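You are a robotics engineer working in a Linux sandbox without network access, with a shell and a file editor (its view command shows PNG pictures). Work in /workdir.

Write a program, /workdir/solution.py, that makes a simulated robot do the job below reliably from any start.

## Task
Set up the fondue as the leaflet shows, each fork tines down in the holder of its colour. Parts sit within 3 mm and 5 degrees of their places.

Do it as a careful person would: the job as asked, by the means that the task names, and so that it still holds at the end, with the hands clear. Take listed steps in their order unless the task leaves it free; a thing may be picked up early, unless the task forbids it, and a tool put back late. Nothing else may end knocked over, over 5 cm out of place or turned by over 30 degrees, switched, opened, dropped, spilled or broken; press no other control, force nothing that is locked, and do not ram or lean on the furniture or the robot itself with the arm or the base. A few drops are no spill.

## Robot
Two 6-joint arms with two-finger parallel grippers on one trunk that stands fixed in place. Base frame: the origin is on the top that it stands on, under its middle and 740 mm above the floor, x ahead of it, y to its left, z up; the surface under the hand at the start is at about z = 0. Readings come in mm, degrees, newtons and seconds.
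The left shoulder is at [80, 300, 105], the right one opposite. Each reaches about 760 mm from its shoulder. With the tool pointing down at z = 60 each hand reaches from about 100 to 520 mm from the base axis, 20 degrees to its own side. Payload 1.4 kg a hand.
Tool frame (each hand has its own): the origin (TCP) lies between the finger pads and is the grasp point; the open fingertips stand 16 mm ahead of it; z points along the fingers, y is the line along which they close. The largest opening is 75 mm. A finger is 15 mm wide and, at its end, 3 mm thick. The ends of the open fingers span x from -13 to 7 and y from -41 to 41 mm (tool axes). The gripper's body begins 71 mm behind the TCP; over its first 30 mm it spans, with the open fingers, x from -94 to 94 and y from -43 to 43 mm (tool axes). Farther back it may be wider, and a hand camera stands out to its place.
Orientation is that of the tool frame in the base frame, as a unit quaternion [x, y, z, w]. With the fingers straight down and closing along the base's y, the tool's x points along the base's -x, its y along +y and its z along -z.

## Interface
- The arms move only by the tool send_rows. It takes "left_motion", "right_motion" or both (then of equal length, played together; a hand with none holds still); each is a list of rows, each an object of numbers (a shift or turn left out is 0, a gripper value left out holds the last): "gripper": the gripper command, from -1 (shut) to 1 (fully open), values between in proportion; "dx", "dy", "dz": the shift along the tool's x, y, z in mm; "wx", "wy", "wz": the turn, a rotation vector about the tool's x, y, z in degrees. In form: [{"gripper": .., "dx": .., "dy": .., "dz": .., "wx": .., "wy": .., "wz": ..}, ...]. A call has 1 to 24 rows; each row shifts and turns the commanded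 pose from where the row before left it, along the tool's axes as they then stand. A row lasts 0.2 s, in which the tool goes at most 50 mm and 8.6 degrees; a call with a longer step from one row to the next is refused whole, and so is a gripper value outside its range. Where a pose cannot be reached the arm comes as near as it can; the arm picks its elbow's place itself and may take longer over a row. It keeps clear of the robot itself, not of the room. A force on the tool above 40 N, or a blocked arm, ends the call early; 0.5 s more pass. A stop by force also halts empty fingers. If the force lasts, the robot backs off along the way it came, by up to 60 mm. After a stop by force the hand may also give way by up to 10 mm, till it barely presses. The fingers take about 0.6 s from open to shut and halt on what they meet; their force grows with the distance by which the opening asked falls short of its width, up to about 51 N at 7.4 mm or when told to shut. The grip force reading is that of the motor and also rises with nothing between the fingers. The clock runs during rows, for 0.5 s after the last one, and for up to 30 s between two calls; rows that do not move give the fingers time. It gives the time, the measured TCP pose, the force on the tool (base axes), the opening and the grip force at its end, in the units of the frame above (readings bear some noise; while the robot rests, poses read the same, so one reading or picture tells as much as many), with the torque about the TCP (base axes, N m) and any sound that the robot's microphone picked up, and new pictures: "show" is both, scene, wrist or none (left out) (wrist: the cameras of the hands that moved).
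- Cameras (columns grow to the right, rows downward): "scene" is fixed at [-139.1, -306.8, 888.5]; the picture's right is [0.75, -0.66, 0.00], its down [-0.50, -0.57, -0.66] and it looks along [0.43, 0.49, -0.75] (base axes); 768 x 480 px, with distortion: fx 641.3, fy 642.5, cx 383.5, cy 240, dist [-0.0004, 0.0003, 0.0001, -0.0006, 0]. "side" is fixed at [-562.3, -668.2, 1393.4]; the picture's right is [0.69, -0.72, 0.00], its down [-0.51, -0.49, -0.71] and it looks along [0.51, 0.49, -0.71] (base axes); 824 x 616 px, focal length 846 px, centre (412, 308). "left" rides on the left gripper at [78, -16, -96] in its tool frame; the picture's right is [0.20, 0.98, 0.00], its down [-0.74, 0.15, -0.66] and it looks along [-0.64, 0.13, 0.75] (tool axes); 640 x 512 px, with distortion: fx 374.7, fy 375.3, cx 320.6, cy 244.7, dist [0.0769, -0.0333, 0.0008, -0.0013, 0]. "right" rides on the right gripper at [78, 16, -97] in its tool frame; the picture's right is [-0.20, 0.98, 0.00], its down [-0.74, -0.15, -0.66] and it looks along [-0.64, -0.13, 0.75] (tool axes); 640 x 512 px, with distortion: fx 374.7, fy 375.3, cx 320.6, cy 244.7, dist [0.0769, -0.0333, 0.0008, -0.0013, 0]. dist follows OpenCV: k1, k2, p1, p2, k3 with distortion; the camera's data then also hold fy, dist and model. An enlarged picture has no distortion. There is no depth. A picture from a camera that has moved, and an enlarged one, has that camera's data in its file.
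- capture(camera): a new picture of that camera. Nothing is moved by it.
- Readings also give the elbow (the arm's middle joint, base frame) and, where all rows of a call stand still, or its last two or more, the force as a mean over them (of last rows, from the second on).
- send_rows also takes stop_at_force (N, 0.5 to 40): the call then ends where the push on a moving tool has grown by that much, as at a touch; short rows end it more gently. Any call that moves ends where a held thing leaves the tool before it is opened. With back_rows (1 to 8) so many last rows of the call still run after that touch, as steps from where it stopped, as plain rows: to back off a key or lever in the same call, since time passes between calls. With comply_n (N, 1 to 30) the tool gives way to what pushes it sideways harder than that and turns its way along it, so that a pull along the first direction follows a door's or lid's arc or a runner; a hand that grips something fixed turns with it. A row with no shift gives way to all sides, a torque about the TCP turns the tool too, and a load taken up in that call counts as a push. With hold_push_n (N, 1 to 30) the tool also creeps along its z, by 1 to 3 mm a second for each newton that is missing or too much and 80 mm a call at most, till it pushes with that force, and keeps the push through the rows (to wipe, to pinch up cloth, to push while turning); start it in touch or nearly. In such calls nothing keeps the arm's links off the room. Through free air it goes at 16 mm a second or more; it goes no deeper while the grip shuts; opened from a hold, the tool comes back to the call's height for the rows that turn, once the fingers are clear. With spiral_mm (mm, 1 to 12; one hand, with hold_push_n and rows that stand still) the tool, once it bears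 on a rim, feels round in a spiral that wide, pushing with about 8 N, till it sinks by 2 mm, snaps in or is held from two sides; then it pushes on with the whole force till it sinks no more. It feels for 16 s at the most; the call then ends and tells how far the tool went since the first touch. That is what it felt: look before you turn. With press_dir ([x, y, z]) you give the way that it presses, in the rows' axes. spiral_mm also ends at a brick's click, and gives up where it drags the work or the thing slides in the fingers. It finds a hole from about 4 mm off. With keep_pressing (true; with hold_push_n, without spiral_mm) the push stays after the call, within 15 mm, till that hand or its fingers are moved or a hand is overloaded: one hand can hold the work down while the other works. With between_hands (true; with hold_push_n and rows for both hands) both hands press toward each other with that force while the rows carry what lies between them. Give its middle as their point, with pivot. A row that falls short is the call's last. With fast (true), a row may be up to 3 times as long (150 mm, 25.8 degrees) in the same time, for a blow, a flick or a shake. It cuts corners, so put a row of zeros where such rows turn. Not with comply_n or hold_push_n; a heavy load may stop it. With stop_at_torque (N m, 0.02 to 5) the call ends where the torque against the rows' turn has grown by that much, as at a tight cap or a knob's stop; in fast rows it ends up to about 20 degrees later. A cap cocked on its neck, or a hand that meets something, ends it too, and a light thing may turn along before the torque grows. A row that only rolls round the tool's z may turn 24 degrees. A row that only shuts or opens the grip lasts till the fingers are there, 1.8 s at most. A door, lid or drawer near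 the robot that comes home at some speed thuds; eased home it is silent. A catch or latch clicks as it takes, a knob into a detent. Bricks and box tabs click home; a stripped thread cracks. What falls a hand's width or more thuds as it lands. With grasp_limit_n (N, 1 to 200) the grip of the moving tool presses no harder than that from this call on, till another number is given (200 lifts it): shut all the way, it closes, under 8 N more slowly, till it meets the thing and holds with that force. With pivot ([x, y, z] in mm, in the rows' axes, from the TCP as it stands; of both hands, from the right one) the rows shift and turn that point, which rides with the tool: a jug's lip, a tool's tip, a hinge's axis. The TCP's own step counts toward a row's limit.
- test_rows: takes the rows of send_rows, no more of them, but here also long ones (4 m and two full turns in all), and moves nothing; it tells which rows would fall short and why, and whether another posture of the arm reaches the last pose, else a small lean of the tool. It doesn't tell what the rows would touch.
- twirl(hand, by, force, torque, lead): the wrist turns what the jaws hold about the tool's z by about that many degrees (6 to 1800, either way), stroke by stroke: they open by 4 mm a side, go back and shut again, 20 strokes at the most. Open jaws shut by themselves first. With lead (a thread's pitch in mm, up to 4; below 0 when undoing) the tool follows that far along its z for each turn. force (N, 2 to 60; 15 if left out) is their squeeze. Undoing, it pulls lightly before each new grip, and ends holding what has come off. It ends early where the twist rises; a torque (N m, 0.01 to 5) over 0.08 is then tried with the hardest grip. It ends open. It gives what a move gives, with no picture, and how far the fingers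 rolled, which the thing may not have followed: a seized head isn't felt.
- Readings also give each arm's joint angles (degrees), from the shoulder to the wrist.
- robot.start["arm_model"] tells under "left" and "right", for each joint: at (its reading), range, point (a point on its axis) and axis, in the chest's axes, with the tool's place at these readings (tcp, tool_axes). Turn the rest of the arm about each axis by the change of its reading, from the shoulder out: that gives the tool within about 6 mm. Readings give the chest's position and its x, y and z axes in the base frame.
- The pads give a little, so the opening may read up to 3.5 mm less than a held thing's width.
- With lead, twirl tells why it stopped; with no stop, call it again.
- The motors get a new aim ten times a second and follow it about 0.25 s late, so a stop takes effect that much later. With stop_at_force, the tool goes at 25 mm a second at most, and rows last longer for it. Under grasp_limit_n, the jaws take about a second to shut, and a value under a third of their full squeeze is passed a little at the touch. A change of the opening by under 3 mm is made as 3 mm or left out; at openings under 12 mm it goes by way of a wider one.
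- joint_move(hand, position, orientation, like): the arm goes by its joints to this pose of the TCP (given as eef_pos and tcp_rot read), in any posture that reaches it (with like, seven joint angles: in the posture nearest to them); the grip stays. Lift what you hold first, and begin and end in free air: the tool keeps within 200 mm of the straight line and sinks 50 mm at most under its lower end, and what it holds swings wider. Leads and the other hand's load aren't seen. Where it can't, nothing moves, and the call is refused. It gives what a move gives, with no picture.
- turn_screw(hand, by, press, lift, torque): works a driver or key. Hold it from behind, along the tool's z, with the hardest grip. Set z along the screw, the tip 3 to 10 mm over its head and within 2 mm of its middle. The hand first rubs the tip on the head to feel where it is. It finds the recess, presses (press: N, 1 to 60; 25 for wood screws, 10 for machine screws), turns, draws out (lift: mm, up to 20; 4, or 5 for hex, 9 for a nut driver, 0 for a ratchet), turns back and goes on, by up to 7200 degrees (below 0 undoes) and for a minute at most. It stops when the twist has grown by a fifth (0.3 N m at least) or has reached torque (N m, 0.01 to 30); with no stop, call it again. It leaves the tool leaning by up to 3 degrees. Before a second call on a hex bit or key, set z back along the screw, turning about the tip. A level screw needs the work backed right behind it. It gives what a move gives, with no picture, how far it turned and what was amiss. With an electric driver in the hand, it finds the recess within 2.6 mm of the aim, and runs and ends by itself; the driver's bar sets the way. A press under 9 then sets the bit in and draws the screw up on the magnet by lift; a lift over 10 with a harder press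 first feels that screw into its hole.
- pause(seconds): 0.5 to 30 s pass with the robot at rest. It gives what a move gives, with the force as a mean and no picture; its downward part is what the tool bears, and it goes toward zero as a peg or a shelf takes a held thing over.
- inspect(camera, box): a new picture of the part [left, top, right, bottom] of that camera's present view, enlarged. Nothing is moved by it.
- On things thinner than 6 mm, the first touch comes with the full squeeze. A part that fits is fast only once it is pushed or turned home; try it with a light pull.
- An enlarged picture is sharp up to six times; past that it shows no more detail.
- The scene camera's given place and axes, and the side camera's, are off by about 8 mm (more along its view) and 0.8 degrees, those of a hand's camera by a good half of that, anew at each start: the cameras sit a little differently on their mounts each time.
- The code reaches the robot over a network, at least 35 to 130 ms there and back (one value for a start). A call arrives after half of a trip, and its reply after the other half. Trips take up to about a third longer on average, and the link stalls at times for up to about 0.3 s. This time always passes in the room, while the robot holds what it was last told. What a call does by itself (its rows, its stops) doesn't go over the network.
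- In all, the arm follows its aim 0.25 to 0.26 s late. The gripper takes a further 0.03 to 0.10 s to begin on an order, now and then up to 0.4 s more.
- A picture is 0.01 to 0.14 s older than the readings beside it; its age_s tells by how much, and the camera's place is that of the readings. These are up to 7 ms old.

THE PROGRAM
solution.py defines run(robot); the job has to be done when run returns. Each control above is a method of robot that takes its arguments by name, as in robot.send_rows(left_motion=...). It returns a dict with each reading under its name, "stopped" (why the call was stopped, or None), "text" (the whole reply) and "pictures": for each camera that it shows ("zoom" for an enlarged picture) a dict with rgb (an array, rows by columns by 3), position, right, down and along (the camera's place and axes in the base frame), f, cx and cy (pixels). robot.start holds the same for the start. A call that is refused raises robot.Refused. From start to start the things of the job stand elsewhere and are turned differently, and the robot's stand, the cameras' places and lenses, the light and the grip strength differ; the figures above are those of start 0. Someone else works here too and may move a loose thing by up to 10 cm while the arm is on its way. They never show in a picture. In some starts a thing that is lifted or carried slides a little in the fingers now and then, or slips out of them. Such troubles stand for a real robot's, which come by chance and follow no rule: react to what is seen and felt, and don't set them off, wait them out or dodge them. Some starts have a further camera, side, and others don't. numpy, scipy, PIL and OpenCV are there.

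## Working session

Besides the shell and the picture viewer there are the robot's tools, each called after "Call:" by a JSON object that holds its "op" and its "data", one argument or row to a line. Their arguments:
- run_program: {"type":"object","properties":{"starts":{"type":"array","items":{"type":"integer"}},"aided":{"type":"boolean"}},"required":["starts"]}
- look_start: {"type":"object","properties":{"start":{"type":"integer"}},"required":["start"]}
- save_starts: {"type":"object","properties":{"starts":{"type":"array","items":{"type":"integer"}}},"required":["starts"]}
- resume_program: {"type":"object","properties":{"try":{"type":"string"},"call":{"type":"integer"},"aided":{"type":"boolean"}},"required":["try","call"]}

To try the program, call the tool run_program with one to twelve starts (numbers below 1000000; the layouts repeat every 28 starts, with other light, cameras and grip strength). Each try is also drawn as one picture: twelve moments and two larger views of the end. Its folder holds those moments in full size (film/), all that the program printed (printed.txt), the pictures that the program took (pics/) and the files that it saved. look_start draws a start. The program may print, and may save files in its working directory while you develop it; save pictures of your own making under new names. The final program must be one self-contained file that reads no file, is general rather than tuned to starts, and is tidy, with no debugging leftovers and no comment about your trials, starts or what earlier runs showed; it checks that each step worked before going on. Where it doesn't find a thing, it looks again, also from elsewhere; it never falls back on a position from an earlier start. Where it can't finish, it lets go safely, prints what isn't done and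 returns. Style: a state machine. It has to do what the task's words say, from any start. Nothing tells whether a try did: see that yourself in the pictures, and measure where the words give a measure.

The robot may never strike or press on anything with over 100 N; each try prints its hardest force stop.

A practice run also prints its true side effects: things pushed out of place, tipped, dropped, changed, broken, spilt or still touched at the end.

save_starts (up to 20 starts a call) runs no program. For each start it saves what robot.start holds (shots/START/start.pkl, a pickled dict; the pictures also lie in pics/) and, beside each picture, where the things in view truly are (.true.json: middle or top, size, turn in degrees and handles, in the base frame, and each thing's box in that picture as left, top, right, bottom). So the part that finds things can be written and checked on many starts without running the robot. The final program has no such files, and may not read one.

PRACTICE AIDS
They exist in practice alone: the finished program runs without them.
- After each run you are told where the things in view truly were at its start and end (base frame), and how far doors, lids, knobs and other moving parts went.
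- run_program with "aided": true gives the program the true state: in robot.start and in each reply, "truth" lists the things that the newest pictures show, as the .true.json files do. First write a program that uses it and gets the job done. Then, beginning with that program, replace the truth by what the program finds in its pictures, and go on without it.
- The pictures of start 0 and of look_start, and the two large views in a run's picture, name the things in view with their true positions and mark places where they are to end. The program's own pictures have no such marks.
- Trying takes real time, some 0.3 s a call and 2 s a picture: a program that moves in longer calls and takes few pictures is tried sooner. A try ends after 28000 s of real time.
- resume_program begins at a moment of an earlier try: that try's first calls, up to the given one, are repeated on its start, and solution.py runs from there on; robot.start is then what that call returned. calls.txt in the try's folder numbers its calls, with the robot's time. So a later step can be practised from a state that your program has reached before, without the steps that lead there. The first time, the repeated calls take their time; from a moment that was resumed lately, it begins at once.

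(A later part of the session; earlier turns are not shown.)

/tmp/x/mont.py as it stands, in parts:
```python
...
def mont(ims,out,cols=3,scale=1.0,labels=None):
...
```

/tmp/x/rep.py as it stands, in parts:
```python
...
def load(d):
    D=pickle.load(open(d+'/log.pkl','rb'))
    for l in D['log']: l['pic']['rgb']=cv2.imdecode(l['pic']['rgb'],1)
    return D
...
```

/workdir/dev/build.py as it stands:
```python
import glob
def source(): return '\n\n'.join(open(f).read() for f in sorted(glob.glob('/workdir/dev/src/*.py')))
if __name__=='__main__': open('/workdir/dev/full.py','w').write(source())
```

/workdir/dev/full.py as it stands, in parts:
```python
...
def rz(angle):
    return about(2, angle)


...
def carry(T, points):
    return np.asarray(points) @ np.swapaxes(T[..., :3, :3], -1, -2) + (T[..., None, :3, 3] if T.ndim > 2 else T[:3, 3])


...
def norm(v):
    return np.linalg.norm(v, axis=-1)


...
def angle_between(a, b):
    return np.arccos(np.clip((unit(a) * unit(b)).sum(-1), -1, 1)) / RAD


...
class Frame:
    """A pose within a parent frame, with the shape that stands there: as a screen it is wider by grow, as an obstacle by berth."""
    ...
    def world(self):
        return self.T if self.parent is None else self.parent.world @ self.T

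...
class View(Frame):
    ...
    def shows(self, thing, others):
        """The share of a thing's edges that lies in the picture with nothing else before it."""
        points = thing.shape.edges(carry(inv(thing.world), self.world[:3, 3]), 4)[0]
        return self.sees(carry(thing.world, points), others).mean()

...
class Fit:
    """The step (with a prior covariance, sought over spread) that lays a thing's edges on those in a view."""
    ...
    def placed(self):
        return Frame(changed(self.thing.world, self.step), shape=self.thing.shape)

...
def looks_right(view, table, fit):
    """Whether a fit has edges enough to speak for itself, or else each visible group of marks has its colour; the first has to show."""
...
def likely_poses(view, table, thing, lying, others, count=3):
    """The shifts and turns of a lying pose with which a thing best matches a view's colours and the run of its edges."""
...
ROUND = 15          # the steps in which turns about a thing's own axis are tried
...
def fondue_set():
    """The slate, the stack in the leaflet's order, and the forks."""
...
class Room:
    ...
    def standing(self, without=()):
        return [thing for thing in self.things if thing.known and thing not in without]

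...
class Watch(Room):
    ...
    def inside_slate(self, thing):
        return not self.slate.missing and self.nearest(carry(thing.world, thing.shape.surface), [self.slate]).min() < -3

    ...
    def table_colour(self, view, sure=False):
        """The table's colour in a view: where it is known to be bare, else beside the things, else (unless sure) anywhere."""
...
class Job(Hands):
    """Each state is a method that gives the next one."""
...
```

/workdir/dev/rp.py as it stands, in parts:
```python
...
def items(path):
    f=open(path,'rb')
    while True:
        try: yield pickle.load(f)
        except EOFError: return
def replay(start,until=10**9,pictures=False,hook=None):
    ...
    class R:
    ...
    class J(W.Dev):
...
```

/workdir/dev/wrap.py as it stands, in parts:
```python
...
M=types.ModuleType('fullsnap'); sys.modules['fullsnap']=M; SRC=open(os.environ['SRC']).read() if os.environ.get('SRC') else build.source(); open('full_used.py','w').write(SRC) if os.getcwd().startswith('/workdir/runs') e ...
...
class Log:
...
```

View /workdir/runs/022_start361/film.png

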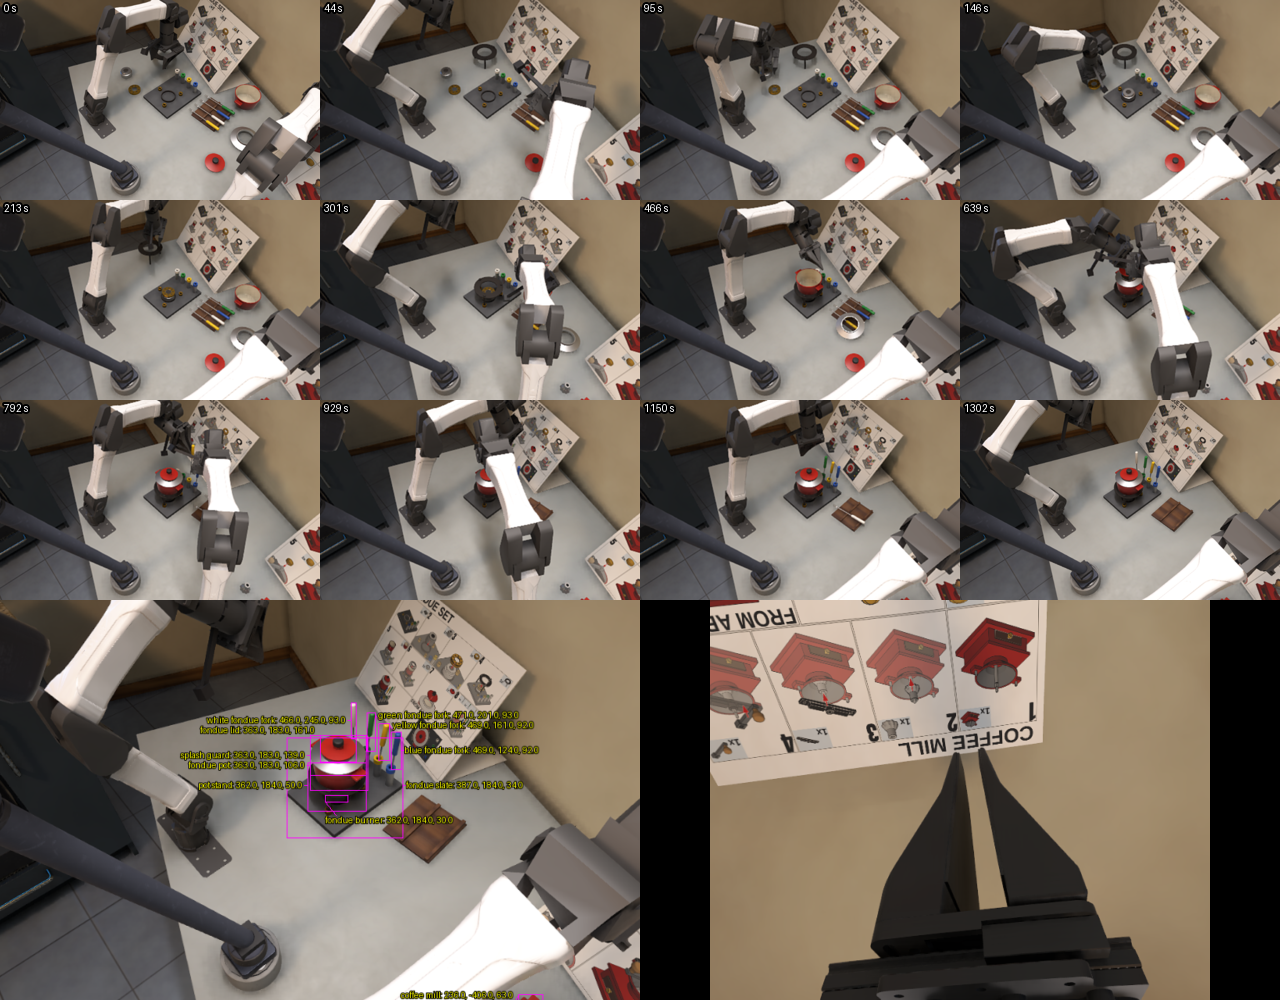

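```bash
cd /workdir/dev; head -c 1500 ../runs/022_start361/calls.txt; echo; ls ../runs/022_start361/pics | wc -l; ls ../runs/022_start361/pics | tail -5; cat wrap.py; cat fin.py; df -h /workdir | tail -1
```

```text
1 2.2 s send_rows
2 4.2 s send_rows
3 5.8 s send_rows
4 7.0 s send_rows
5 8.1 s pause
6 8.1 s capture
7 9.6 s send_rows
8 10.7 s pause
9 10.7 s capture
10 12.1 s send_rows
11 13.2 s pause
12 13.3 s capture
13 14.7 s send_rows
14 15.9 s send_rows
15 17.0 s pause
16 17.1 s capture
17 18.5 s send_rows
18 19.6 s pause
19 19.6 s capture
20 21.1 s send_rows
21 22.1 s pause
22 22.2 s capture
23 27.7 s send_rows
24 28.5 s send_rows
25 29.6 s pause
26 29.7 s capture
27 38.5 s send_rows
28 39.4 s send_rows
29 43.8 s send_rows
30 44.9 s pause
31 45.0 s capture
32 52.0 s send_rows
33 53.9 s send_rows
34 54.9 s pause
35 55.0 s capture
36 57.9 s send_rows
37 63.0 s send_rows
38 64.0 s pause
39 64.1 s capture
40 70.1 s send_rows
41 73.3 s send_rows
42 74.3 s pause
43 74.4 s capture
44 78.5 s send_rows
45 82.3 s send_rows
46 83.4 s pause
47 83.4 s capture
48 84.8 s send_rows
49 85.6 s send_rows
50 86.4 s send_rows
51 87.2 s send_rows
52 88.3 s pause
53 88.3 s capture
54 90.2 s send_rows
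55 91.0 s send_rows
56 92.1 s pause
57 92.1 s capture
58 93.0 s send_rows
59 93.8 s send_rows
60 94.6 s send_rows
61 95.4 s send_rows
62 97.0 s send_rows
63 98.9 s send_rows
64 100.0 s pause
65 100.1 s capture
66 105.9 s send_rows
67 107.2 s send_rows
68 108.3 s pause
69 108.3 s capture
70 109.5 s send_rows
71 110.5 s send_rows
72 111.3 s send_rows
73 112.4 s pause
74 112.5 s capture
75 113.5 s send_rows
76 114.3 s send_rows
77 115.1 s send_rows
78 115.9 s send_rows
79 117.0 s pause
80 117.0 s capture
81 118.
414
984_zoom.png
989_zoom.json
989_zoom.png
992_zoom.json
992_zoom.png
"""Runs the job with a log (log.txt), overlays (ov/) and a record of all replies (rec.pkl)."""
import sys,os,pickle,traceback,time,types
import numpy as np, cv2
import build
M=types.ModuleType('fullsnap'); sys.modules['fullsnap']=M; SRC=open(os.environ['SRC']).read() if os.environ.get('SRC') else build.source(); open('full_used.py','w').write(SRC) if os.getcwd().startswith('/workdir/runs') else None
exec(compile(SRC,'/workdir/dev/full.py','exec'),M.__dict__); globals().update({k:v for k,v in M.__dict__.items() if not k.startswith('__')})
np.set_printoptions(precision=1,suppress=True,linewidth=200)
NAMES={'slate':'fondue slate','burner':'fondue burner','flame ring':'flame ring','stand':'pot stand','pot':'fondue pot','splash guard':'splash guard','lid':'fondue lid',**{c+' fork':c+' fondue fork' for c in COLOURS}}
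class Log:
    f=None; n=0; t=0
    @classmethod
    def w(c,*a): c.f.write('%4d %5.0f '%(c.n,c.t)+' '.join(map(str,a))+'\n'); c.f.flush()
def pack(r):
    r=dict(r)
    r['pictures']={k:{**p,'rgb':cv2.imencode('.png',p['rgb'],[cv2.IMWRITE_PNG_COMPRESSION,1])[1]} for k,p in r.get('pictures',{}).items()}; return r
def unpack(r):
    r=dict(r); r['pictures']={k:{**p,'rgb':cv2.imdecode(p['rgb'],1)} for k,p in r['pictures'].items()}; return r
class Rec:
    def __init__(s,robot,record=True):
        s.r=robot; s.start=robot.start; s.Refused=robot.Refused; s.last=robot.start; s.truth={t['name']:t for t in robot.start.get('truth') or []}; s.fresh=set(); s.out=open('rec.pkl','wb') if record else None
        if record: pickle.dump(pack(robot.start),s.out)
    def send_rows(s,**o): return s.call('send_rows',o)
    def pause(s,**o): return s.call('pause',o)
    def capture(s,**o): return s.call('capture',o)
    def inspect(s,**o): return s.call('inspect',o)
    def call(s,name,o):
        Log.n+=1
        try: r=getattr(s.r,name)(**o)
        except s.Refused as e:
            Log.w('REFUSED',e); s.out and pickle.dump(dict(refused=str(e)),s.out); raise
        if 'left_force' in r: s.last=r; Log.t=r['time_s']
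        if s.out: pickle.dump({**pack(r),'call':o,'name':name},s.out); s.out.flush()
        for t in r.get('truth') or []:
            old=s.truth.get(t['name']); held=[a for a in s.job.arms if a.held and NAMES[a.held.name]==t['name']]
            if not held and old and (norm(np.subtract(t['centre'],old['centre']))>1.9 or abs(t['tilt']-old['tilt'])>1.5): Log.w('   moved',t['name'],old['centre'],'->',t['centre'],'tilt',t['tilt'],'yaw',t['yaw'])
        s.truth.update({t['name']:t for t in r.get('truth') or []}); s.fresh={t['name'] for t in r.get('truth') or []}
        if r.get('stopped'): n='left' if 'left_motion' in o else 'right'; Log.w('STOPPED',n,r['stopped'],r[n+'_force'])
        if r.get('sound'): Log.w('SOUND',r['sound'])
        return r
def draw(view,things,seen,g=.8):
    im=np.ascontiguousarray((255*(view.rgb/255.)**g).astype('uint8'))
    for t in things:
        for p in Trace(view,t,things,6).pixels: cv2.circle(im,(int(p[0]*16),int(p[1]*16)),10,(0,255,255) if t in seen else (255,0,255),-1,cv2.LINE_AA,4)
    return im
fits=[]
_init=M.Fit.__init__
def init(s,view,thing,*a,**k): _init(s,view,thing,*a,**k); fits.append(s)
M.Fit.__init__=init
_app=M.Arm.approach
def approach(s,goal,point,*a,**k):
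    e=_app(s,goal,point,*a,**k); Log.w('   app',s.name[0],'z %.0f'%carry(goal,point)[2],'err',e,'trim',s.trim,'F',np.array(s.robot.last[s.name+'_force'])); return e
M.Arm.approach=approach
class Ev:
    f=None; depth=0; job=None
def names(J): return {**{t.name:t for t in J.things},**{a.name:a for a in J.arms},**{a.name+'.tool':a.tool for a in J.arms}}
def spy(cls,name):
    old=getattr(cls,name)
    def new(s,*a,**k):
        top=Ev.depth==0 and Ev.f and Ev.job; n=Log.n
        if top and name!='look':
            N={id(v):k for k,v in names(Ev.job).items()}
            pickle.dump((name,n,N.get(id(s)),[] if name=='note' else [('@',N[id(x)]) if id(x) in N else x for x in a]),Ev.f)
        Ev.depth+=1
        try: return old(s,*a,**k)
        finally: Ev.depth-=1
    setattr(cls,name,new)
for c,n in((M.Arm,'note'),(M.Arm,'bear'),(M.Belief,'loosen'),(M.Belief,'hand_over'),(M.Belief,'level')): spy(c,n)
class Dev(M.Job):
    pictures=True
    def snap(s,name):
        if name in('choose','wake','recover'): return
        os.makedirs('snap',exist_ok=True)
        class P(pickle.Pickler):
            def persistent_id(p,o): return 'robot' if o is s.robot else 'refused' if o is s.robot.Refused else 'none' if isinstance(o,M.View) else None
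        with open('snap/%04d_%s.pkl'%(Log.n,name),'wb') as f: P(f).dump(s.__dict__ if False else s)
    def __init__(s,robot): s.robot=robot; robot.job=s; super().__init__(robot); Ev.job=s
    def view(s,arm,bl,focus=None):
        s.lastview=super().view(arm,bl,focus)
        if s.looking:
            Ev.f and (pickle.dump(('look',Log.n,arm.name,[('@',focus.name) if focus else None]),Ev.f),Ev.f.flush()); Ev.depth+=1
        return s.lastview
    looking=False
    def look(s,arm,focus=None):
        fits.clear(); before={t:t.missing for t in s.things}; s.looking=True; d=Ev.depth
        try: verdicts=super().look(arm,focus)
        finally: s.looking=False; Ev.depth=d
        v=s.lastview; items=[]; seen=[t for t in s.things if verdicts[t]]
        for t in s.things:
            f=[f for f in fits if f.thing is t and f.count>=8]
            if f and (t in(s.thing,s.slate) or t not in seen and f[-1].count>=20 or before[t]):
                items.append('%s%s %d/%.2f'%('' if t in seen else '!',t.name[:5],f[-1].count,f[-1].share)+(' %s'%f[-1].step if t is s.thing and not before[t] else '')+(' MISSING' if t.missing else ' found' if before[t] else ''))
        t=s.thing; T=s.robot.truth
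        if t and NAMES[t.name] in s.robot.fresh: items.append('err %s tilt %.1f/%s'%(carry(t.world,(0,0,78.5 if t in s.forks else t.shape.high[2]/2))-T[NAMES[t.name]]['centre'],angle_between(t.world[:3,2],UP),T[NAMES[t.name]]['tilt']))
        if 'fondue slate' in s.robot.fresh and s.slate in seen: items.append('serr %s'%(carry(s.slate.world,(0,0,34))-T['fondue slate']['centre']))
        if t and t.offset and t.known and norm(s.seat(t)[:3,3]-t.world[:3,3])<100: items.append('vg %.2f'%s.vagueness(t))
        Log.w('  look',arm.name[0],'gap %.1f'%arm.gap+(' z%.1f d%d e%d'%(v.f[0]/375,norm(v.world[:3,3]-focus.world[:3,3]),90-angle_between(v.world[:3,3]-focus.world[:3,3],UP)) if focus and v else ''),'; '.join(items))
        if s.pictures:
            os.makedirs('ov',exist_ok=True); cv2.imwrite('ov/%04d.jpg'%Log.n,draw(v,s.standing(),seen)[...,::-1],[cv2.IMWRITE_JPEG_QUALITY,88])
        return verdicts
    def grasp(s,arm,thing,grip):
        T=thing.world@grip.pose; Log.w(' grasp',arm.name,thing.name,grip.kind,'tilt %.0f'%angle_between(T[:3,2],-UP),'at',T[:3,3],'q',arm.angles(T)); r=super().grasp(arm,thing,grip); Log.w(' grasped',r,'gap',arm.gap); return r
    def put(s,arm,goal,depth=0,parent=None):
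        Log.w(' put',arm.name,arm.held.name,'at',goal()[:3,3],'q',arm.angles(goal()@inv(arm.held.T))); Log.goal=goal; return super().put(arm,goal,depth,parent)
    def withdraw(s,arm,thing,*a):
        if s.arm is arm and s.state!='hand_over': Log.w(' release: off goal',change(Log.goal(),thing.world),s.true_error(thing) if thing.parent else '')
        return super().withdraw(arm,thing,*a)
    def misfit(s,thing): r=super().misfit(thing); Log.w(' MISFIT',thing.name,'%.2f'%r,change(s.seat(thing),thing.world),'abs',(inv(s.slate.world)@thing.world)[:3,3]-thing.place,s.true_error(thing)); return r
    def best_outlook(s,arm,thing,eyes): r=super().best_outlook(arm,thing,eyes); Log.w('  outlook',arm.name[0],'%.2f'%r[0]); return r
    def true_error(s,thing):
        T=s.robot.truth; a,b=T.get(NAMES[thing.name]),T.get('fondue slate')
        if not(a and b and thing.offset): return ''
        return 'TRUE %s tilt %s'%(carry(inv(at(*b['centre'][:2],0)@rz(b['yaw'])),a['centre'])-thing.place-(0,0,78.5 if thing in s.forks else thing.shape.high[2]/2),a['tilt'])
for name in 'wake survey choose pick hand_over set_down place recover finish give_up review check'.split():
    def make(name):
        def state(s):
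            s.state=name; s.snap(name)
            if name!='choose': Log.w(name.upper(),s.thing.name if s.thing else '')
            try: return getattr(M.Job,name)(s)
            except s.troubles as e: Log.w('SETBACK',name,type(e).__name__,e); raise
        state.__name__=name; return state
    if hasattr(M.Job,name): setattr(Dev,name,make(name))
def run(robot,cls=Dev):
    Log.f=open('log.txt','w'); Log.n=0; Ev.f=open('events.pkl','wb'); Ev.job=None
    R=Rec(robot)
    try: cls(R).run()
    except Exception: Log.w(traceback.format_exc()); print('CRASH')
class Replay:
    class Refused(Exception): pass
    class End(BaseException): pass
    def __init__(s,d,until=10**9): s.f=open(d+'/rec.pkl','rb'); s.start=unpack(pickle.load(s.f)); s.n=0; s.until=until
    def send_rows(s,**o):
        s.n+=1
        if s.n>s.until: raise s.End
        try: r=pickle.load(s.f)
        except EOFError: raise s.End
        if 'refused' in r: raise s.Refused(r['refused'])
        assert r['call'].keys()==o.keys(),('diverged',s.n,r['call'].keys(),o.keys())
        return unpack(r)
    pause=capture=inspect=send_rows

M.Frame.berth=0
def load(path,robot=None):
    class U(pickle.Unpickler):
        def persistent_load(u,k): return robot if k=='robot' else Replay.Refused if k=='refused' else None
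    return U(open(path,'rb')).load()
_respun=M.Watch.respun
def respun(s,view,thing,fit):
    T=thing.T; r=_respun(s,view,thing,fit)
    if r is not fit: Log.w('  RESPUN',thing.name,'%.0f'%(bearing((inv(T)@thing.T)[:3,0])+r.step[5]),'keyed %.1f %.1f'%(fit.keyed,r.keyed))
    return r
M.Watch.respun=respun
import glob,pickle,sys
from wrap import NAMES
for a in sys.argv[1:]:
    s,name=a.split(':'); d=sorted(glob.glob('/workdir/runs/*_start'+s))[-1]; f=open(d+'/rec.pkl','rb'); n=-1; last=None; out=[]
    name=NAMES[[k for k in NAMES if k.startswith(name)][0]]
    lo=int([l[:4] for l in open(d+'/log.txt') if 'DROP' in l or 'STOPPED' in l][-1 if s in('114',) else 0])
    while n<lo+60:
        try: r=pickle.load(f)
        except EOFError: break
        n+=1
        for t in r.get('truth') or []:
            if t['name']==name and n>lo and (t['centre'],t['tilt'])!=last: last=t['centre'],t['tilt']; out.append((n,*last))
    print(s,name,out[:1],out[-1:])
/dev/vda        252G   21G   61G  26% /
```

```bash
cd /workdir/dev; cat mont.py; ls ../runs/022_start361/pics | grep png | sort -n | tail -50 | tr '\n' ' '; grep -n -E 'capture|inspect' ../runs/022_start361/calls.txt | tail -50 | awk '{printf "%s@%s ", $1,$2}'
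```

```text
import sys,glob,numpy as np,cv2
def mont(ims,out,cols=3,scale=1.0,labels=None):
    ims=[cv2.resize(i,None,fx=scale,fy=scale,interpolation=cv2.INTER_AREA) if scale!=1 else i.copy() for i in ims]
    h=max(i.shape[0] for i in ims);w=max(i.shape[1] for i in ims)
    rows=(len(ims)+cols-1)//cols
    M=np.zeros((rows*h,cols*w,3),np.uint8)
    for k,i in enumerate(ims):
        i=np.ascontiguousarray(i)
        if labels: cv2.putText(i,str(labels[k]),(3,14),0,.5,(255,255,0),1)
        M[k//cols*h:k//cols*h+i.shape[0],k%cols*w:k%cols*w+i.shape[1]]=i
    cv2.imwrite('/workdir/view/'+out+'.png',M[...,::-1])
def last(): return sorted(glob.glob('/workdir/runs/*'))[-1]
740_left.png 747_left.png 755_right.png 756_left.png 761_left.png 765_zoom.png 768_zoom.png 773_zoom.png 774_left.png 779_zoom.png 786_zoom.png 787_left.png 800_zoom.png 801_left.png 806_zoom.png 807_left.png 814_left.png 820_left.png 826_left.png 841_left.png 844_left.png 850_right.png 855_left.png 860_left.png 868_left.png 874_left.png 882_left.png 885_left.png 891_left.png 899_left.png 905_left.png 911_left.png 915_left.png 921_left.png 929_left.png 936_left.png 939_zoom.png 944_zoom.png 945_left.png 952_zoom.png 953_left.png 966_zoom.png 967_left.png 972_zoom.png 973_left.png 978_zoom.png 981_zoom.png 984_zoom.png 989_zoom.png 992_zoom.png 689:689@874.3 695:695@880.0 703:703@888.5 704:704@888.8 709:709@904.9 713:713@913.5 716:716@918.4 721:721@922.3 722:722@922.7 726:726@934.3 733:733@940.5 734:734@941.0 747:747@951.8 748:748@952.3 753:753@958.6 754:754@959.1 761:761@978.3 766:766@982.7 772:772@988.0 787:787@1017.4 790:790@1021.5 795:795@1035.2 800:800@1047.6 805:805@1061.3 813:813@1077.5 818:818@1091.7 826:826@1108.8 829:829@1112.6 835:835@1127.5 843:843@1142.9 848:848@1158.1 854:854@1177.4 858:858@1180.7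 864:864@1185.5 872:872@1193.5 878:878@1214.0 881:881@1220.7 886:886@1224.7 887:887@1225.0 894:894@1231.2 895:895@1231.5 908:908@1242.4 909:909@1242.7 914:914@1248.8 915:915@1249.1 920:920@1261.5 923:923@1266.0 926:926@1272.2 930:930@1284.1 933:933@1288.9 
```

```bash
cd /workdir/dev; python - <<'EOF'
from mont import *
d='/workdir/runs/022_start361/pics/'
N='814_left 820_left 826_left 841_left 844_left 850_right 855_left 860_left 868_left 874_left 882_left 885_left 891_left 899_left 905_left 911_left'.split()
mont([cv2.imread(d+n+'.png')[...,::-1] for n in N],'a',4,.6,N)
EOF
```

```text
(no output)
```

View /workdir/view/a.png

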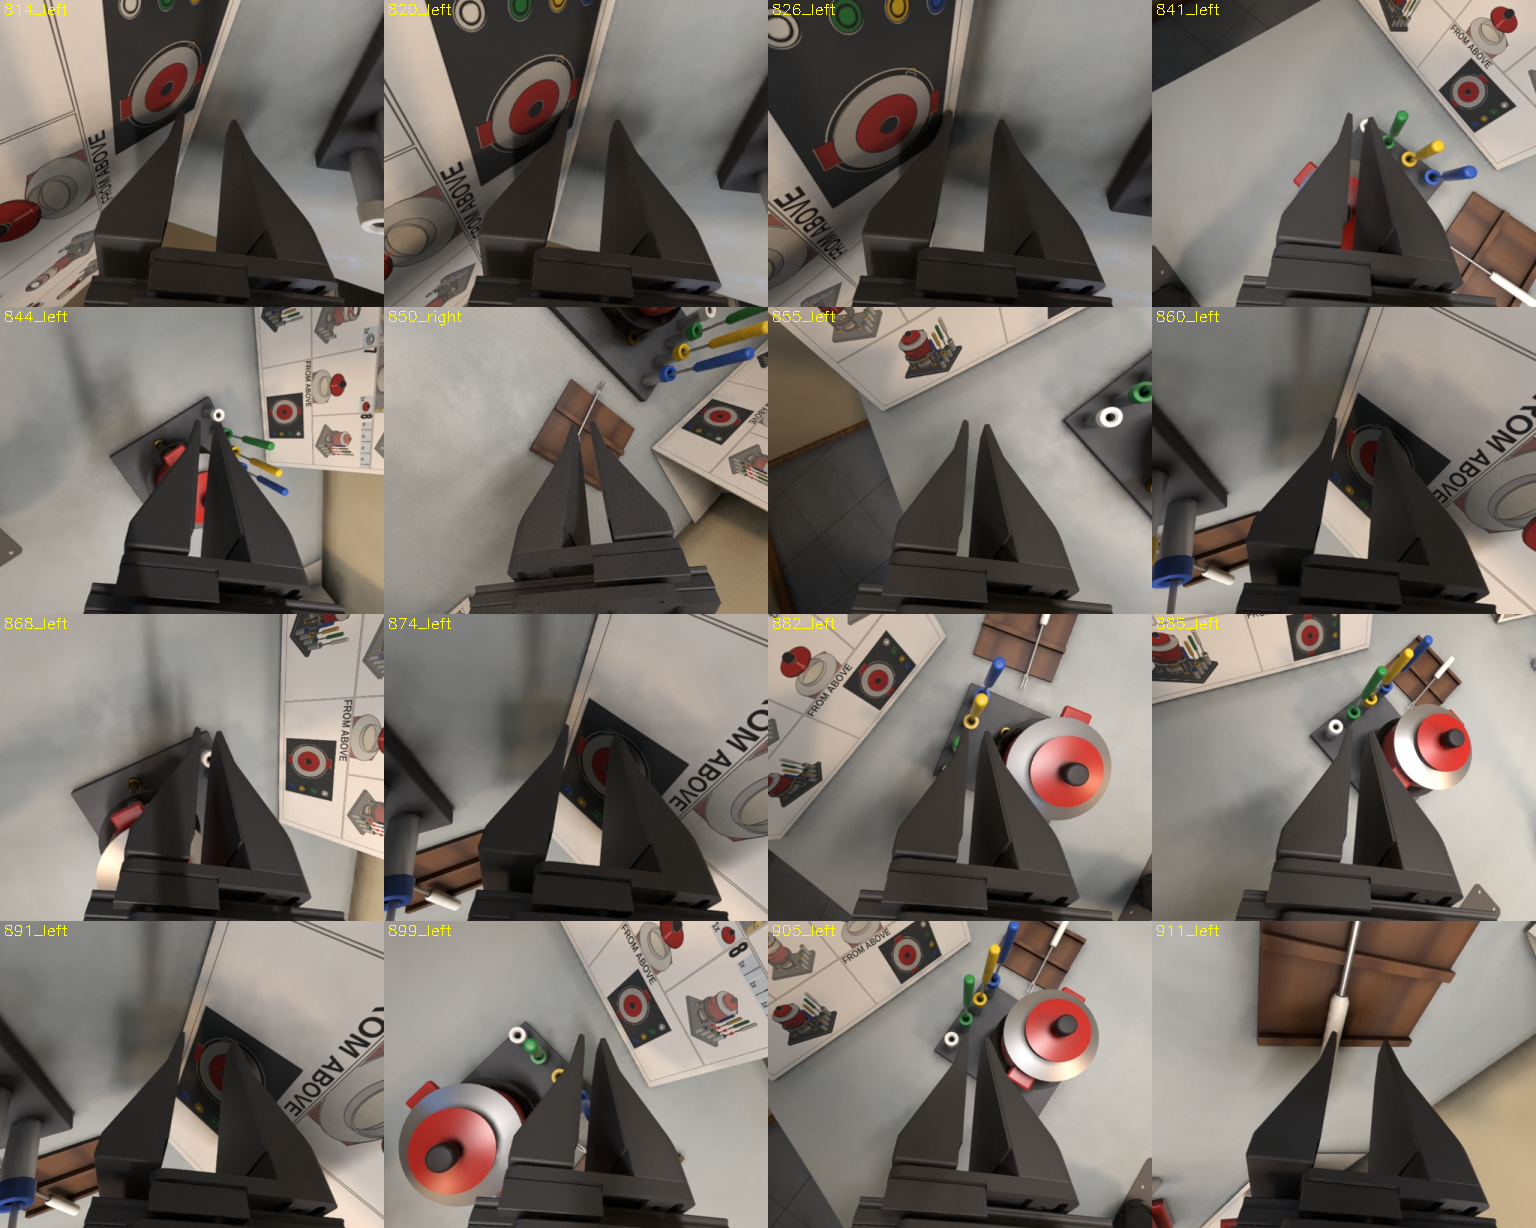

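```bash
cd /workdir/dev; cat rp.py; cat fl.py; ls -d ../runs/*/ | awk -F/ '{print $3}' | cut -d_ -f1 | uniq -c | tr '\n' ' '; ls ../runs/*/events.pkl | awk -F/ '{print $3}' | tr '\n' ' '; ls /tmp/rp* -d 2>/dev/null | tr '\n' ' '
```

```text
"""rp.py START [from to]: replays the belief events of a recorded run with the present code; log goes to /tmp/rpSTART.txt"""
import sys,glob,pickle,os
from wrap import *
import wrap as W
def items(path):
    f=open(path,'rb')
    while True:
        try: yield pickle.load(f)
        except EOFError: return
def replay(start,until=10**9,pictures=False,hook=None):
    d=start if '/' in start else sorted(glob.glob('/workdir/runs/*_start'+start))[-1]
    out='/tmp/rp'+d.split('start')[-1]; os.makedirs(out,exist_ok=True); os.chdir(out); Log.f=open('log.txt','w')
    recs=items(d+'/rec.pkl'); first=unpack(next(recs))
    class R:
        class Refused(Exception): pass
        start=first; truth={t['name']:t for t in first.get('truth') or []}; fresh=set(); last=first; cur=None
    class J(W.Dev):
        def calm(s): pass
    J.pictures=pictures; job=J(R); Ev.f=None; N=names(job); n=0
    for a in job.arms:
        a.calm=lambda:None; a.picture=lambda part=None:next(iter(unpack(R.cur)['pictures'].values()))
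    events=list(items(d+'/events.pkl')); looks={e[1] for e in events if e[0]=='look'}
    marks={}
    for l in open(d+'/log.txt'):
        w=l.split()
        if len(w)>3 and w[2] in('PICK','PLACE','SET_DOWN','HAND_OVER'): marks[int(w[0])]=' '.join(w[3:])
    for name,k,who,args in events:
        if k>until: break
        while n<k:
            if n in marks: job.thing=N[marks[n]]
            n+=1; R.cur=r=next(recs); Log.n=n; Log.t=r.get('time_s',Log.t)
            R.truth.update({t['name']:t for t in r.get('truth') or []}); R.fresh={t['name'] for t in r.get('truth') or []}
            if r.get('name')=='capture' and n not in looks:
                arm=N[r['call']['camera']]; view=View(arm.picture(),arm.camera,[]); tips=Frame(parent=arm.tool,shape=fingers(arm.gap))
                fit=Fit(view,tips,[],job.belief.doubt(tips,view),starts=60)
                if fit.share>=job.SOUGHT: job.belief.learn(fit)
        args=[N[x[1]] if isinstance(x,tuple) and len(x)==2 and x[0]=='@' else x for x in args]
        if name=='note': N[who].note(R.cur)
        elif name=='look':
            v=job.look(N[who],*args); hook and hook(job,N[who],args[0],v,R)
        elif name=='bear': N[who].bear(*args)
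        else:
            if name=='hand_over':
                for a in job.arms: a.held=args[0] if args[1] is a.tool else None if a.held is args[0] else a.held
            getattr(job.belief,name)(*args)
    return job
if __name__=='__main__':
    replay(sys.argv[1],int(sys.argv[2]) if len(sys.argv)>2 else 10**9,True)
"""collects belief + picture at looks after the fall"""
import sys,pickle,copy
from rp import *
CASES={'107':('burner',74),'109':('flame ring',115),'110':('stand',153),'113':('splash guard',280),'114':('lid',398),'117':('pot',214),'122':('splash guard',444)}
if __name__=='__main__':
    s=sys.argv[1]; name,k=CASES[s]; out=[]
    def hook(J,arm,focus,v,R):
        if Log.n>k and not focus:
            t=R.truth[NAMES[name]]; b=R.truth['fondue slate']; off=carry(J.slate.world,(0,0,34))-b['centre']; c=t['centre']+off
            view=J.lastview
            if view.sees(c[None])[0] and len(out)<8:
                J.lastview=None; J.robot=None; J.troubles=None
                keep=[(a.calm,a.picture) for a in J.arms]
                for a in J.arms: del a.calm,a.picture; a.robot=None
                D=M.Job.__new__(M.Job); D.__dict__.update(J.__dict__)
                out.append(pickle.dumps((Log.n,D,view,arm.name,c,t['tilt'],t['yaw'])))
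                J.robot=R
                for a,(c_,p_) in zip(J.arms,keep): a.calm,a.picture=c_,p_
    replay('/workdir/runs/018_start'+s,k+70,False,hook); pickle.dump(out,open('/workdir/dev/fallen_%s.pkl'%s,'wb')); print(s,len(out))
      1 003       1 004       1 005       1 006       3 007       8 008       1 009       3 010      12 011      12 012       1 013       4 014      12 015      12 016      12 018      12 019      12 020       2 021      12 022 014_start44 014_start57 014_start59 014_start66 015_start58 015_start62 015_start64 015_start65 015_start68 015_start69 015_start70 015_start71 015_start73 015_start75 015_start76 015_start77 016_start101 016_start103 016_start104 016_start105 016_start78 016_start79 016_start80 016_start83 016_start84 016_start88 016_start93 016_start97 018_start107 018_start109 018_start110 018_start111 018_start113 018_start114 018_start115 018_start117 018_start119 018_start122 018_start78 018_start80 020_start300 020_start302 020_start303 020_start304 020_start309 020_start310 020_start313 020_start318 020_start319 020_start324 020_start326 020_start334 /tmp/rp101 /tmp/rp103 /tmp/rp104 /tmp/rp105 /tmp/rp107 /tmp/rp109 /tmp/rp110 /tmp/rp111 /tmp/rp113 /tmp/rp114 /tmp/rp115 /tmp/rp117 /tmp/rp119 /tmp/rp122 /tmp/rp44 /tmp/rp57 /tmp/rp58 /tmp/rp59 /tmp/rp62 /tmp/rp64 /tmp/rp65 /tmp/rp66 /tmp/rp68 /tmp/rp69 /tmp/rp70 /tmp/rp71 /tmp/rp73 /tmp/rp75 /tmp/rp76 /tmp/rp77 /tmp/rp78 /tmp/rp79 /tmp/rp80 /tmp/rp83 /tmp/rp84 /tmp/rp88 /tmp/rp93 /tmp/rp97 
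```

```bash
cd /workdir/dev; mkdir -p views; cat > vw.py <<'EOF'
"""vw.py RUNDIR...: stores the belief and picture of the wide looks of recorded runs in views/"""
import sys,pickle,copy,io
from rp import *
class P(pickle.Pickler):
    def persistent_id(p,o): return 'x' if o is p.R or o is p.R.Refused or getattr(o,'__name__','')=='<lambda>' else None
class U(pickle.Unpickler):
    def persistent_load(u,k): return None
def views(path):
    for b in items(path):
        n,D,view,arm,truth,png=U(io.BytesIO(b)).load(); view.rgb=cv2.imdecode(png,1)
        fresh={t.name:t for t in (lambda s:[s[0],*s[1],*s[2]])(fondue_set())} if not hasattr(views,'f') else views.f; views.f=fresh
        for t in D.things: t.shape=fresh[t.name].shape; t.grips=fresh[t.name].grips
        yield n,D,view,arm,truth
if __name__=='__main__':
  for d in sys.argv[1:]:
    d=os.path.abspath(os.path.join('/workdir/runs',d)); out=open('/workdir/dev/views/%s.pkl'%os.path.basename(d),'wb'); c=[0,0]
    def hook(J,arm,focus,v,R):
        if focus: return
        view=J.lastview; c[0]+=1
        if view.world[2,3]<230 and c[0]%4 or arm.held and c[0]%4: return
        D=M.Job.__new__(M.Job); D.__dict__.update(J.__dict__); D.lastview=None
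        V=copy.copy(view); png=cv2.imencode('.png',V.rgb)[1]; V.rgb=None; V.__dict__.pop('levels',0); V.__dict__.pop('glare',0)
        G=[t.grips for t in J.things]
        for t in J.things: t.grips=()
        f=io.BytesIO(); p=P(f); p.R=R; p.dump((Log.n,D,V,arm.name,R.truth,png)); pickle.dump(f.getvalue(),out); c[1]+=1
        for t,g in zip(J.things,G): t.grips=g
    try: replay(d,10**9,False,hook)
    except Exception as e: print(d,'ERR',repr(e)[:100])
    out.close(); print(d,c,flush=True)
EOF
export OMP_NUM_THREADS=1 OPENBLAS_NUM_THREADS=1; time python vw.py 020_start300; ls -la views
```

```text
/workdir/runs/020_start300 [104, 34]
total 87292
drwxr-xr-x 2 agent agent     4096 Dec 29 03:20 .
drwxr-xr-x 8 agent agent     4096 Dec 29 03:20 ..
-rw-r--r-- 1 agent agent 89375464 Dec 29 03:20 020_start300.pkl
real	0m40.321s
user	0m40.004s
sys	0m0.308s
```

```bash
cd /workdir/dev; export OMP_NUM_THREADS=1 OPENBLAS_NUM_THREADS=1; ls ../runs | grep -E '^(015|016|018|020)_' | grep -v 020_start300 | xargs -P 2 -n 1 python vw.py > /tmp/vw.txt 2>&1; cat /tmp/vw.txt | awk '{print $1,$2,$3,$4}' | sed 's#/workdir/runs/##' | tr '\n' ';'
```

```text
Still running in the background as job /tmp/bash_jobs.1000/3e6c8bf08b61 (pid 13986).
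```

```bash
cd /workdir/dev; cat > fp.py <<'EOF'
"""fp.py NAME.pkl...: every candidate that find would weigh, true or false, with its features -> /tmp/fp/NAME"""
import sys,os
from vw import *
os.makedirs('/tmp/fp',exist_ok=True)
def candidates(J,view,table,thing,others):
    lying,doubt=thing.at_rest,thing.FOUND
    def fitted(T):
        probe=Frame(T,shape=thing.shape)
        return Fit(view,probe,others,J.belief.doubt(probe,view)+np.diag(np.square(doubt)),(4,4,6,4,4,6))
    for T in likely_poses(view,table,thing,lying,others):
        fits=[fitted(T)]
        if fits[-1].share>0.5 and ROUND<thing.period<180: fits+=[fitted(T@rz(spin)) for spin in range(ROUND,thing.period,ROUND)]
        fits=[fit for fit in fits if fit.proven>J.SOUGHT and (fit.count>150 or view.shows(fit.placed,others)>0.8)]
        if fits: yield max(fits,key=lambda f:f.gain)
if __name__=='__main__':
  for name in sys.argv[1:]:
    out=[]
    for n,J,view,arm,truth in views('/workdir/dev/views/'+name):
        table=J.table_colour(view)
        for t in J.things:
            if not t.known or t.missing: continue
            free=t.parent is None
            others=[o for o in J.standing([t] if free else []) if (o.parent is not t or not free) and not o.missing]
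            if t is J.slate and len(out)%1: continue
            for f in candidates(J,view,table,t,others):
                off=norm(carry(f.placed.world,t.shape.middle)-carry(t.world,t.shape.middle))
                ok=looks_right(view,table,f) and (t is J.slate or not J.inside_slate(f.placed))
                out.append(dict(run=name,n=n,thing=t.name,T=f.placed.world,off=off,ok=bool(ok),share=f.share,count=f.count,gain=f.gain,free=free,turn=angle_between(f.placed.world[:3,2],t.world[:3,2])))
    pickle.dump(out,open('/tmp/fp/'+name,'wb'))
    print(name,len(out),[(o['n'],o['thing'],int(o['off'])) for o in out if o['ok'] and o['off']>15],flush=True)
EOF
sleep 100; cat /tmp/vw.txt | awk '{print $1,$2,$3,$4}' | sed 's#/workdir/runs/##' | tr '\n' ';'
```

```text
015_start62 [111, 38] ;015_start58 [116, 38] ;015_start65 [158, 52] ;015_start64 [183, 53] ;015_start68 [130, 40] ;015_start69 [139, 42] ;015_start70 [115, 40] ;015_start71 [118, 34] ;015_start75 [137, 50] ;015_start73 [150, 45] ;015_start76 [192, 65] ;015_start77 [138, 43] ;016_start101 [126, 43] ;016_start104 [110, 34] ;016_start103 [108, 33] ;016_start78 [88, 83] ;016_start105 [122, 39] ;016_start79 [100, 36] ;016_start80 [125, 40] ;016_start83 [122, 44] ;016_start84 [119, 36] ;016_start88 [121, 38] ;016_start93 [120, 39] ;016_start97 [112, 39] ;018_start107 [64, 56] ;018_start109 [65, 52] ;018_start110 [150, 135] ;018_start111 [160, 47] ;018_start113 [173, 142] ;018_start114 [190, 147] ;018_start115 [137, 40] ;018_start117 [160, 139] ;018_start122 [106, 41] ;018_start119 [149, 56] ;018_start78 [108, 44] ;018_start80 [137, 43] ;020_start302 [106, 31] ;020_start303 [110, 34] ;020_start309 [97, 31] ;020_start304 [123, 41] ;020_start313 [108, 43] ;020_start310 [112, 39] ;020_start318 [94, 32] ;020_start319 [114,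 33] ;020_start324 [109, 31] ;
```

```bash
cd /workdir/dev; export OMP_NUM_THREADS=1 OPENBLAS_NUM_THREADS=1; sleep 45; time python fp.py 020_start300.pkl
```

```text
020_start300.pkl 86 [(39, 'green fork', 23), (219, 'green fork', 15), (249, 'blue fork', 16), (249, 'green fork', 15)]
real	1m4.440s
user	1m3.596s
sys	0m0.698s
```

```bash
cd /workdir/dev; export OMP_NUM_THREADS=1 OPENBLAS_NUM_THREADS=1; ls views | grep -v 020_start300 | xargs -P 2 -n 1 python fp.py > /tmp/fp.txt 2>&1; echo done
```

```text
Still running in the background as job /tmp/bash_jobs.1000/b3459a6f4b96 (pid 14347).
```

```bash
wc -l /tmp/fp.txt; cd /workdir/dev; cat > fq.py <<'EOF'
import pickle,glob,collections,numpy as np
A=[o for f in sorted(glob.glob('/tmp/fp/*.pkl')) for o in pickle.load(open(f,'rb'))]
if __name__=='__main__':
    c=collections.Counter()
    for o in A:
        k='true' if o['off']<8 and o['turn']<20 else 'near' if o['off']<45 else 'false'
        c[o['thing'],k,o['ok']]+=1
    for t in sorted({o['thing'] for o in A}): print('%-13s'%t,*['%s %3d/%3d'%(k,c[t,k,True],c[t,k,True]+c[t,k,False]) for k in('true','near','false')])
    print([(o['run'][:-4].replace('_start',':'),o['n'],o['thing'][:5],int(o['off'])) for o in A if o['ok'] and o['off']>=45][:150])
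EOF
python fq.py
```

```text
29 /tmp/fp.txt
blue fork     true 437/439 near  58/ 76 false   8/135
burner        true  94/ 94 near   0/  0 false   0/  0
flame ring    true 107/109 near   0/  0 false   0/  0
green fork    true 431/433 near  65/ 68 false   2/ 95
lid           true 302/302 near   0/  0 false   0/  1
pot           true 264/298 near   0/  0 false   1/  1
slate         true 248/254 near   0/  0 false   0/  0
splash guard  true 375/375 near   0/  0 false   0/  0
stand         true 229/229 near   0/  0 false   0/  0
white fork    true 428/442 near  35/ 41 false 160/224
yellow fork   true 496/512 near  40/ 63 false   9/159
[('015:58', 153, 'white', 273), ('015:58', 171, 'blue ', 107), ('015:58', 454, 'white', 396), ('015:58', 565, 'blue ', 289), ('015:58', 565, 'blue ', 288), ('015:58', 565, 'yello', 426), ('015:58', 565, 'yello', 433), ('015:58', 611, 'white', 381), ('015:62', 32, 'white', 299), ('015:62', 32, 'white', 309), ('015:62', 99, 'white', 237), ('015:62', 99, 'white', 240), ('015:62', 150, 'yello', 403), ('015:62', 438, 'white', 373), ('015:62', 628, 'white', 271), ('015:64', 37, 'white', 400), ('015:64', 78, 'white', 399), ('015:64', 151, 'white', 387), ('015:64', 903, 'yello', 478), ('015:64', 903, 'yello', 483), ('015:64', 903, 'yello', 475), ('015:64', 946, 'white', 450), ('015:64', 1046, 'white', 276), ('015:64', 1046, 'white', 279), ('015:64', 1070, 'white', 280), ('015:64', 1070, 'white', 206), ('015:64', 1070, 'white', 270), ('015:65', 126, 'yello', 378), ('015:65', 155, 'white', 332), ('015:65', 247, 'white', 325), ('015:65', 770, 'white', 285), ('015:65', 770, 'white', 274), ('015:65', 830, 'white', 275), ('015:68', 147, 'white', 336), ('015:68', 147, 'white', 313), ('015:68', 147, 'white', 359), ('015:69', 93, 'white', 369), ('015:69', 93, 'white',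 370), ('015:69', 169, 'white', 405), ('015:69', 312, 'white', 335), ('015:69', 312, 'white', 338), ('015:70', 591, 'white', 361), ('015:71', 76, 'white', 367), ('015:71', 122, 'white', 442), ('015:71', 147, 'white', 258), ('015:71', 147, 'white', 267), ('015:71', 245, 'white', 452), ('015:71', 293, 'white', 468), ('015:71', 315, 'white', 482), ('015:71', 315, 'white', 470), ('015:71', 371, 'white', 388), ('015:73', 163, 'white', 265), ('015:73', 163, 'white', 284), ('015:73', 259, 'white', 314), ('015:73', 290, 'white', 319), ('015:73', 366, 'white', 439), ('015:73', 366, 'white', 451), ('015:73', 389, 'white', 434), ('015:73', 389, 'white', 435), ('015:73', 580, 'white', 314), ('015:75', 95, 'yello', 102), ('015:75', 125, 'green', 274), ('015:75', 125, 'white', 316), ('015:75', 426, 'white', 594), ('015:75', 670, 'white', 185), ('015:75', 770, 'white', 355), ('015:75', 770, 'white', 384), ('015:75', 770, 'white', 398), ('015:75', 779, 'white', 486), ('015:76', 499, 'white', 231), ('015:77', 129, 'blue ', 79), ('015:77', 129, 'blue ', 87), ('015:77', 129, 'blue ', 83), ('015:77', 201, 'white', 335), ('016:101', 165, 'white', 451), ('016:103', 88, 'yello', 104), ('016:103', 302, 'white', 335), ('016:103', 577, 'white', 282), ('016:103', 639, 'white', 481), ('016:104', 77, 'white', 332), ('016:104', 257, 'white', 254), ('016:104', 351, 'white', 391), ('016:104', 351, 'white', 395), ('016:104', 351, 'white', 385), ('016:105', 43, 'white', 275), ('016:105', 120, 'blue ', 356), ('016:105', 157, 'white', 354), ('016:105', 195, 'white', 427), ('016:105', 337, 'white', 206), ('016:105', 337, 'white', 273), ('016:105', 545, 'white', 251), ('016:105', 545, 'white', 266), ('016:105', 599, 'white', 293), ('016:105', 599, 'white', 200), ('016:105', 599, 'white', 293), ('016:105', 718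, 'white', 190), ('016:105', 718, 'white', 278), ('016:105', 724, 'white', 288), ('016:105', 740, 'green', 288), ('016:78', 145, 'white', 347), ('016:79', 151, 'white', 311), ('016:79', 151, 'white', 324), ('016:79', 590, 'white', 410), ('016:80', 128, 'white', 352), ('016:80', 128, 'white', 343), ('016:80', 128, 'white', 341), ('016:80', 153, 'white', 324), ('016:80', 307, 'white', 319), ('016:80', 434, 'white', 310), ('016:80', 434, 'white', 296), ('016:80', 434, 'white', 317), ('016:80', 585, 'white', 270), ('016:80', 615, 'white', 283), ('016:80', 615, 'white', 283), ('016:80', 620, 'white', 206), ('016:80', 620, 'white', 227), ('016:80', 710, 'white', 269), ('016:80', 710, 'white', 268), ('016:83', 50, 'white', 418), ('016:83', 66, 'white', 335), ('016:83', 86, 'white', 395), ('016:83', 86, 'white', 378), ('016:83', 604, 'white', 291), ('016:84', 122, 'white', 301), ('016:84', 122, 'white', 274), ('016:84', 522, 'white', 193), ('016:88', 131, 'white', 317), ('016:88', 131, 'white', 317), ('016:88', 131, 'white', 328), ('016:88', 254, 'white', 315), ('016:88', 655, 'white', 331), ('016:93', 58, 'white', 299), ('016:93', 58, 'white', 315), ('016:97', 223, 'white', 365), ('016:97', 257, 'white', 347), ('016:97', 257, 'white', 346), ('016:97', 323, 'blue ', 114), ('016:97', 410, 'white', 336), ('018:107', 37, 'white', 384), ('018:107', 89, 'white', 284), ('018:107', 101, 'white', 456), ('018:107', 126, 'white', 259), ('018:107', 126, 'white', 253), ('018:107', 130, 'white', 259), ('018:107', 130, 'white', 429), ('018:107', 283, 'white', 276), ('018:107', 287, 'white', 197), ('018:107', 317, 'white', 301), ('018:107', 317, 'white', 246), ('018:109', 36, 'white', 255)]
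```

```bash
cd /workdir/dev; export OMP_NUM_THREADS=1 OPENBLAS_NUM_THREADS=1; while pgrep -f "fp.py" >/dev/null; do sleep 10; [ $((++i)) -gt 55 ] && break; done; wc -l /tmp/fp.txt
```

```text
40 /tmp/fp.txt
```

```bash
cd /workdir/dev; export OMP_NUM_THREADS=1 OPENBLAS_NUM_THREADS=1; while pgrep -f "python fp.py" >/dev/null; do sleep 10; [ $((++i)) -gt 55 ] && break; done; wc -l /tmp/fp.txt; pgrep -af fp.py
```

```text
47 /tmp/fp.txt
```

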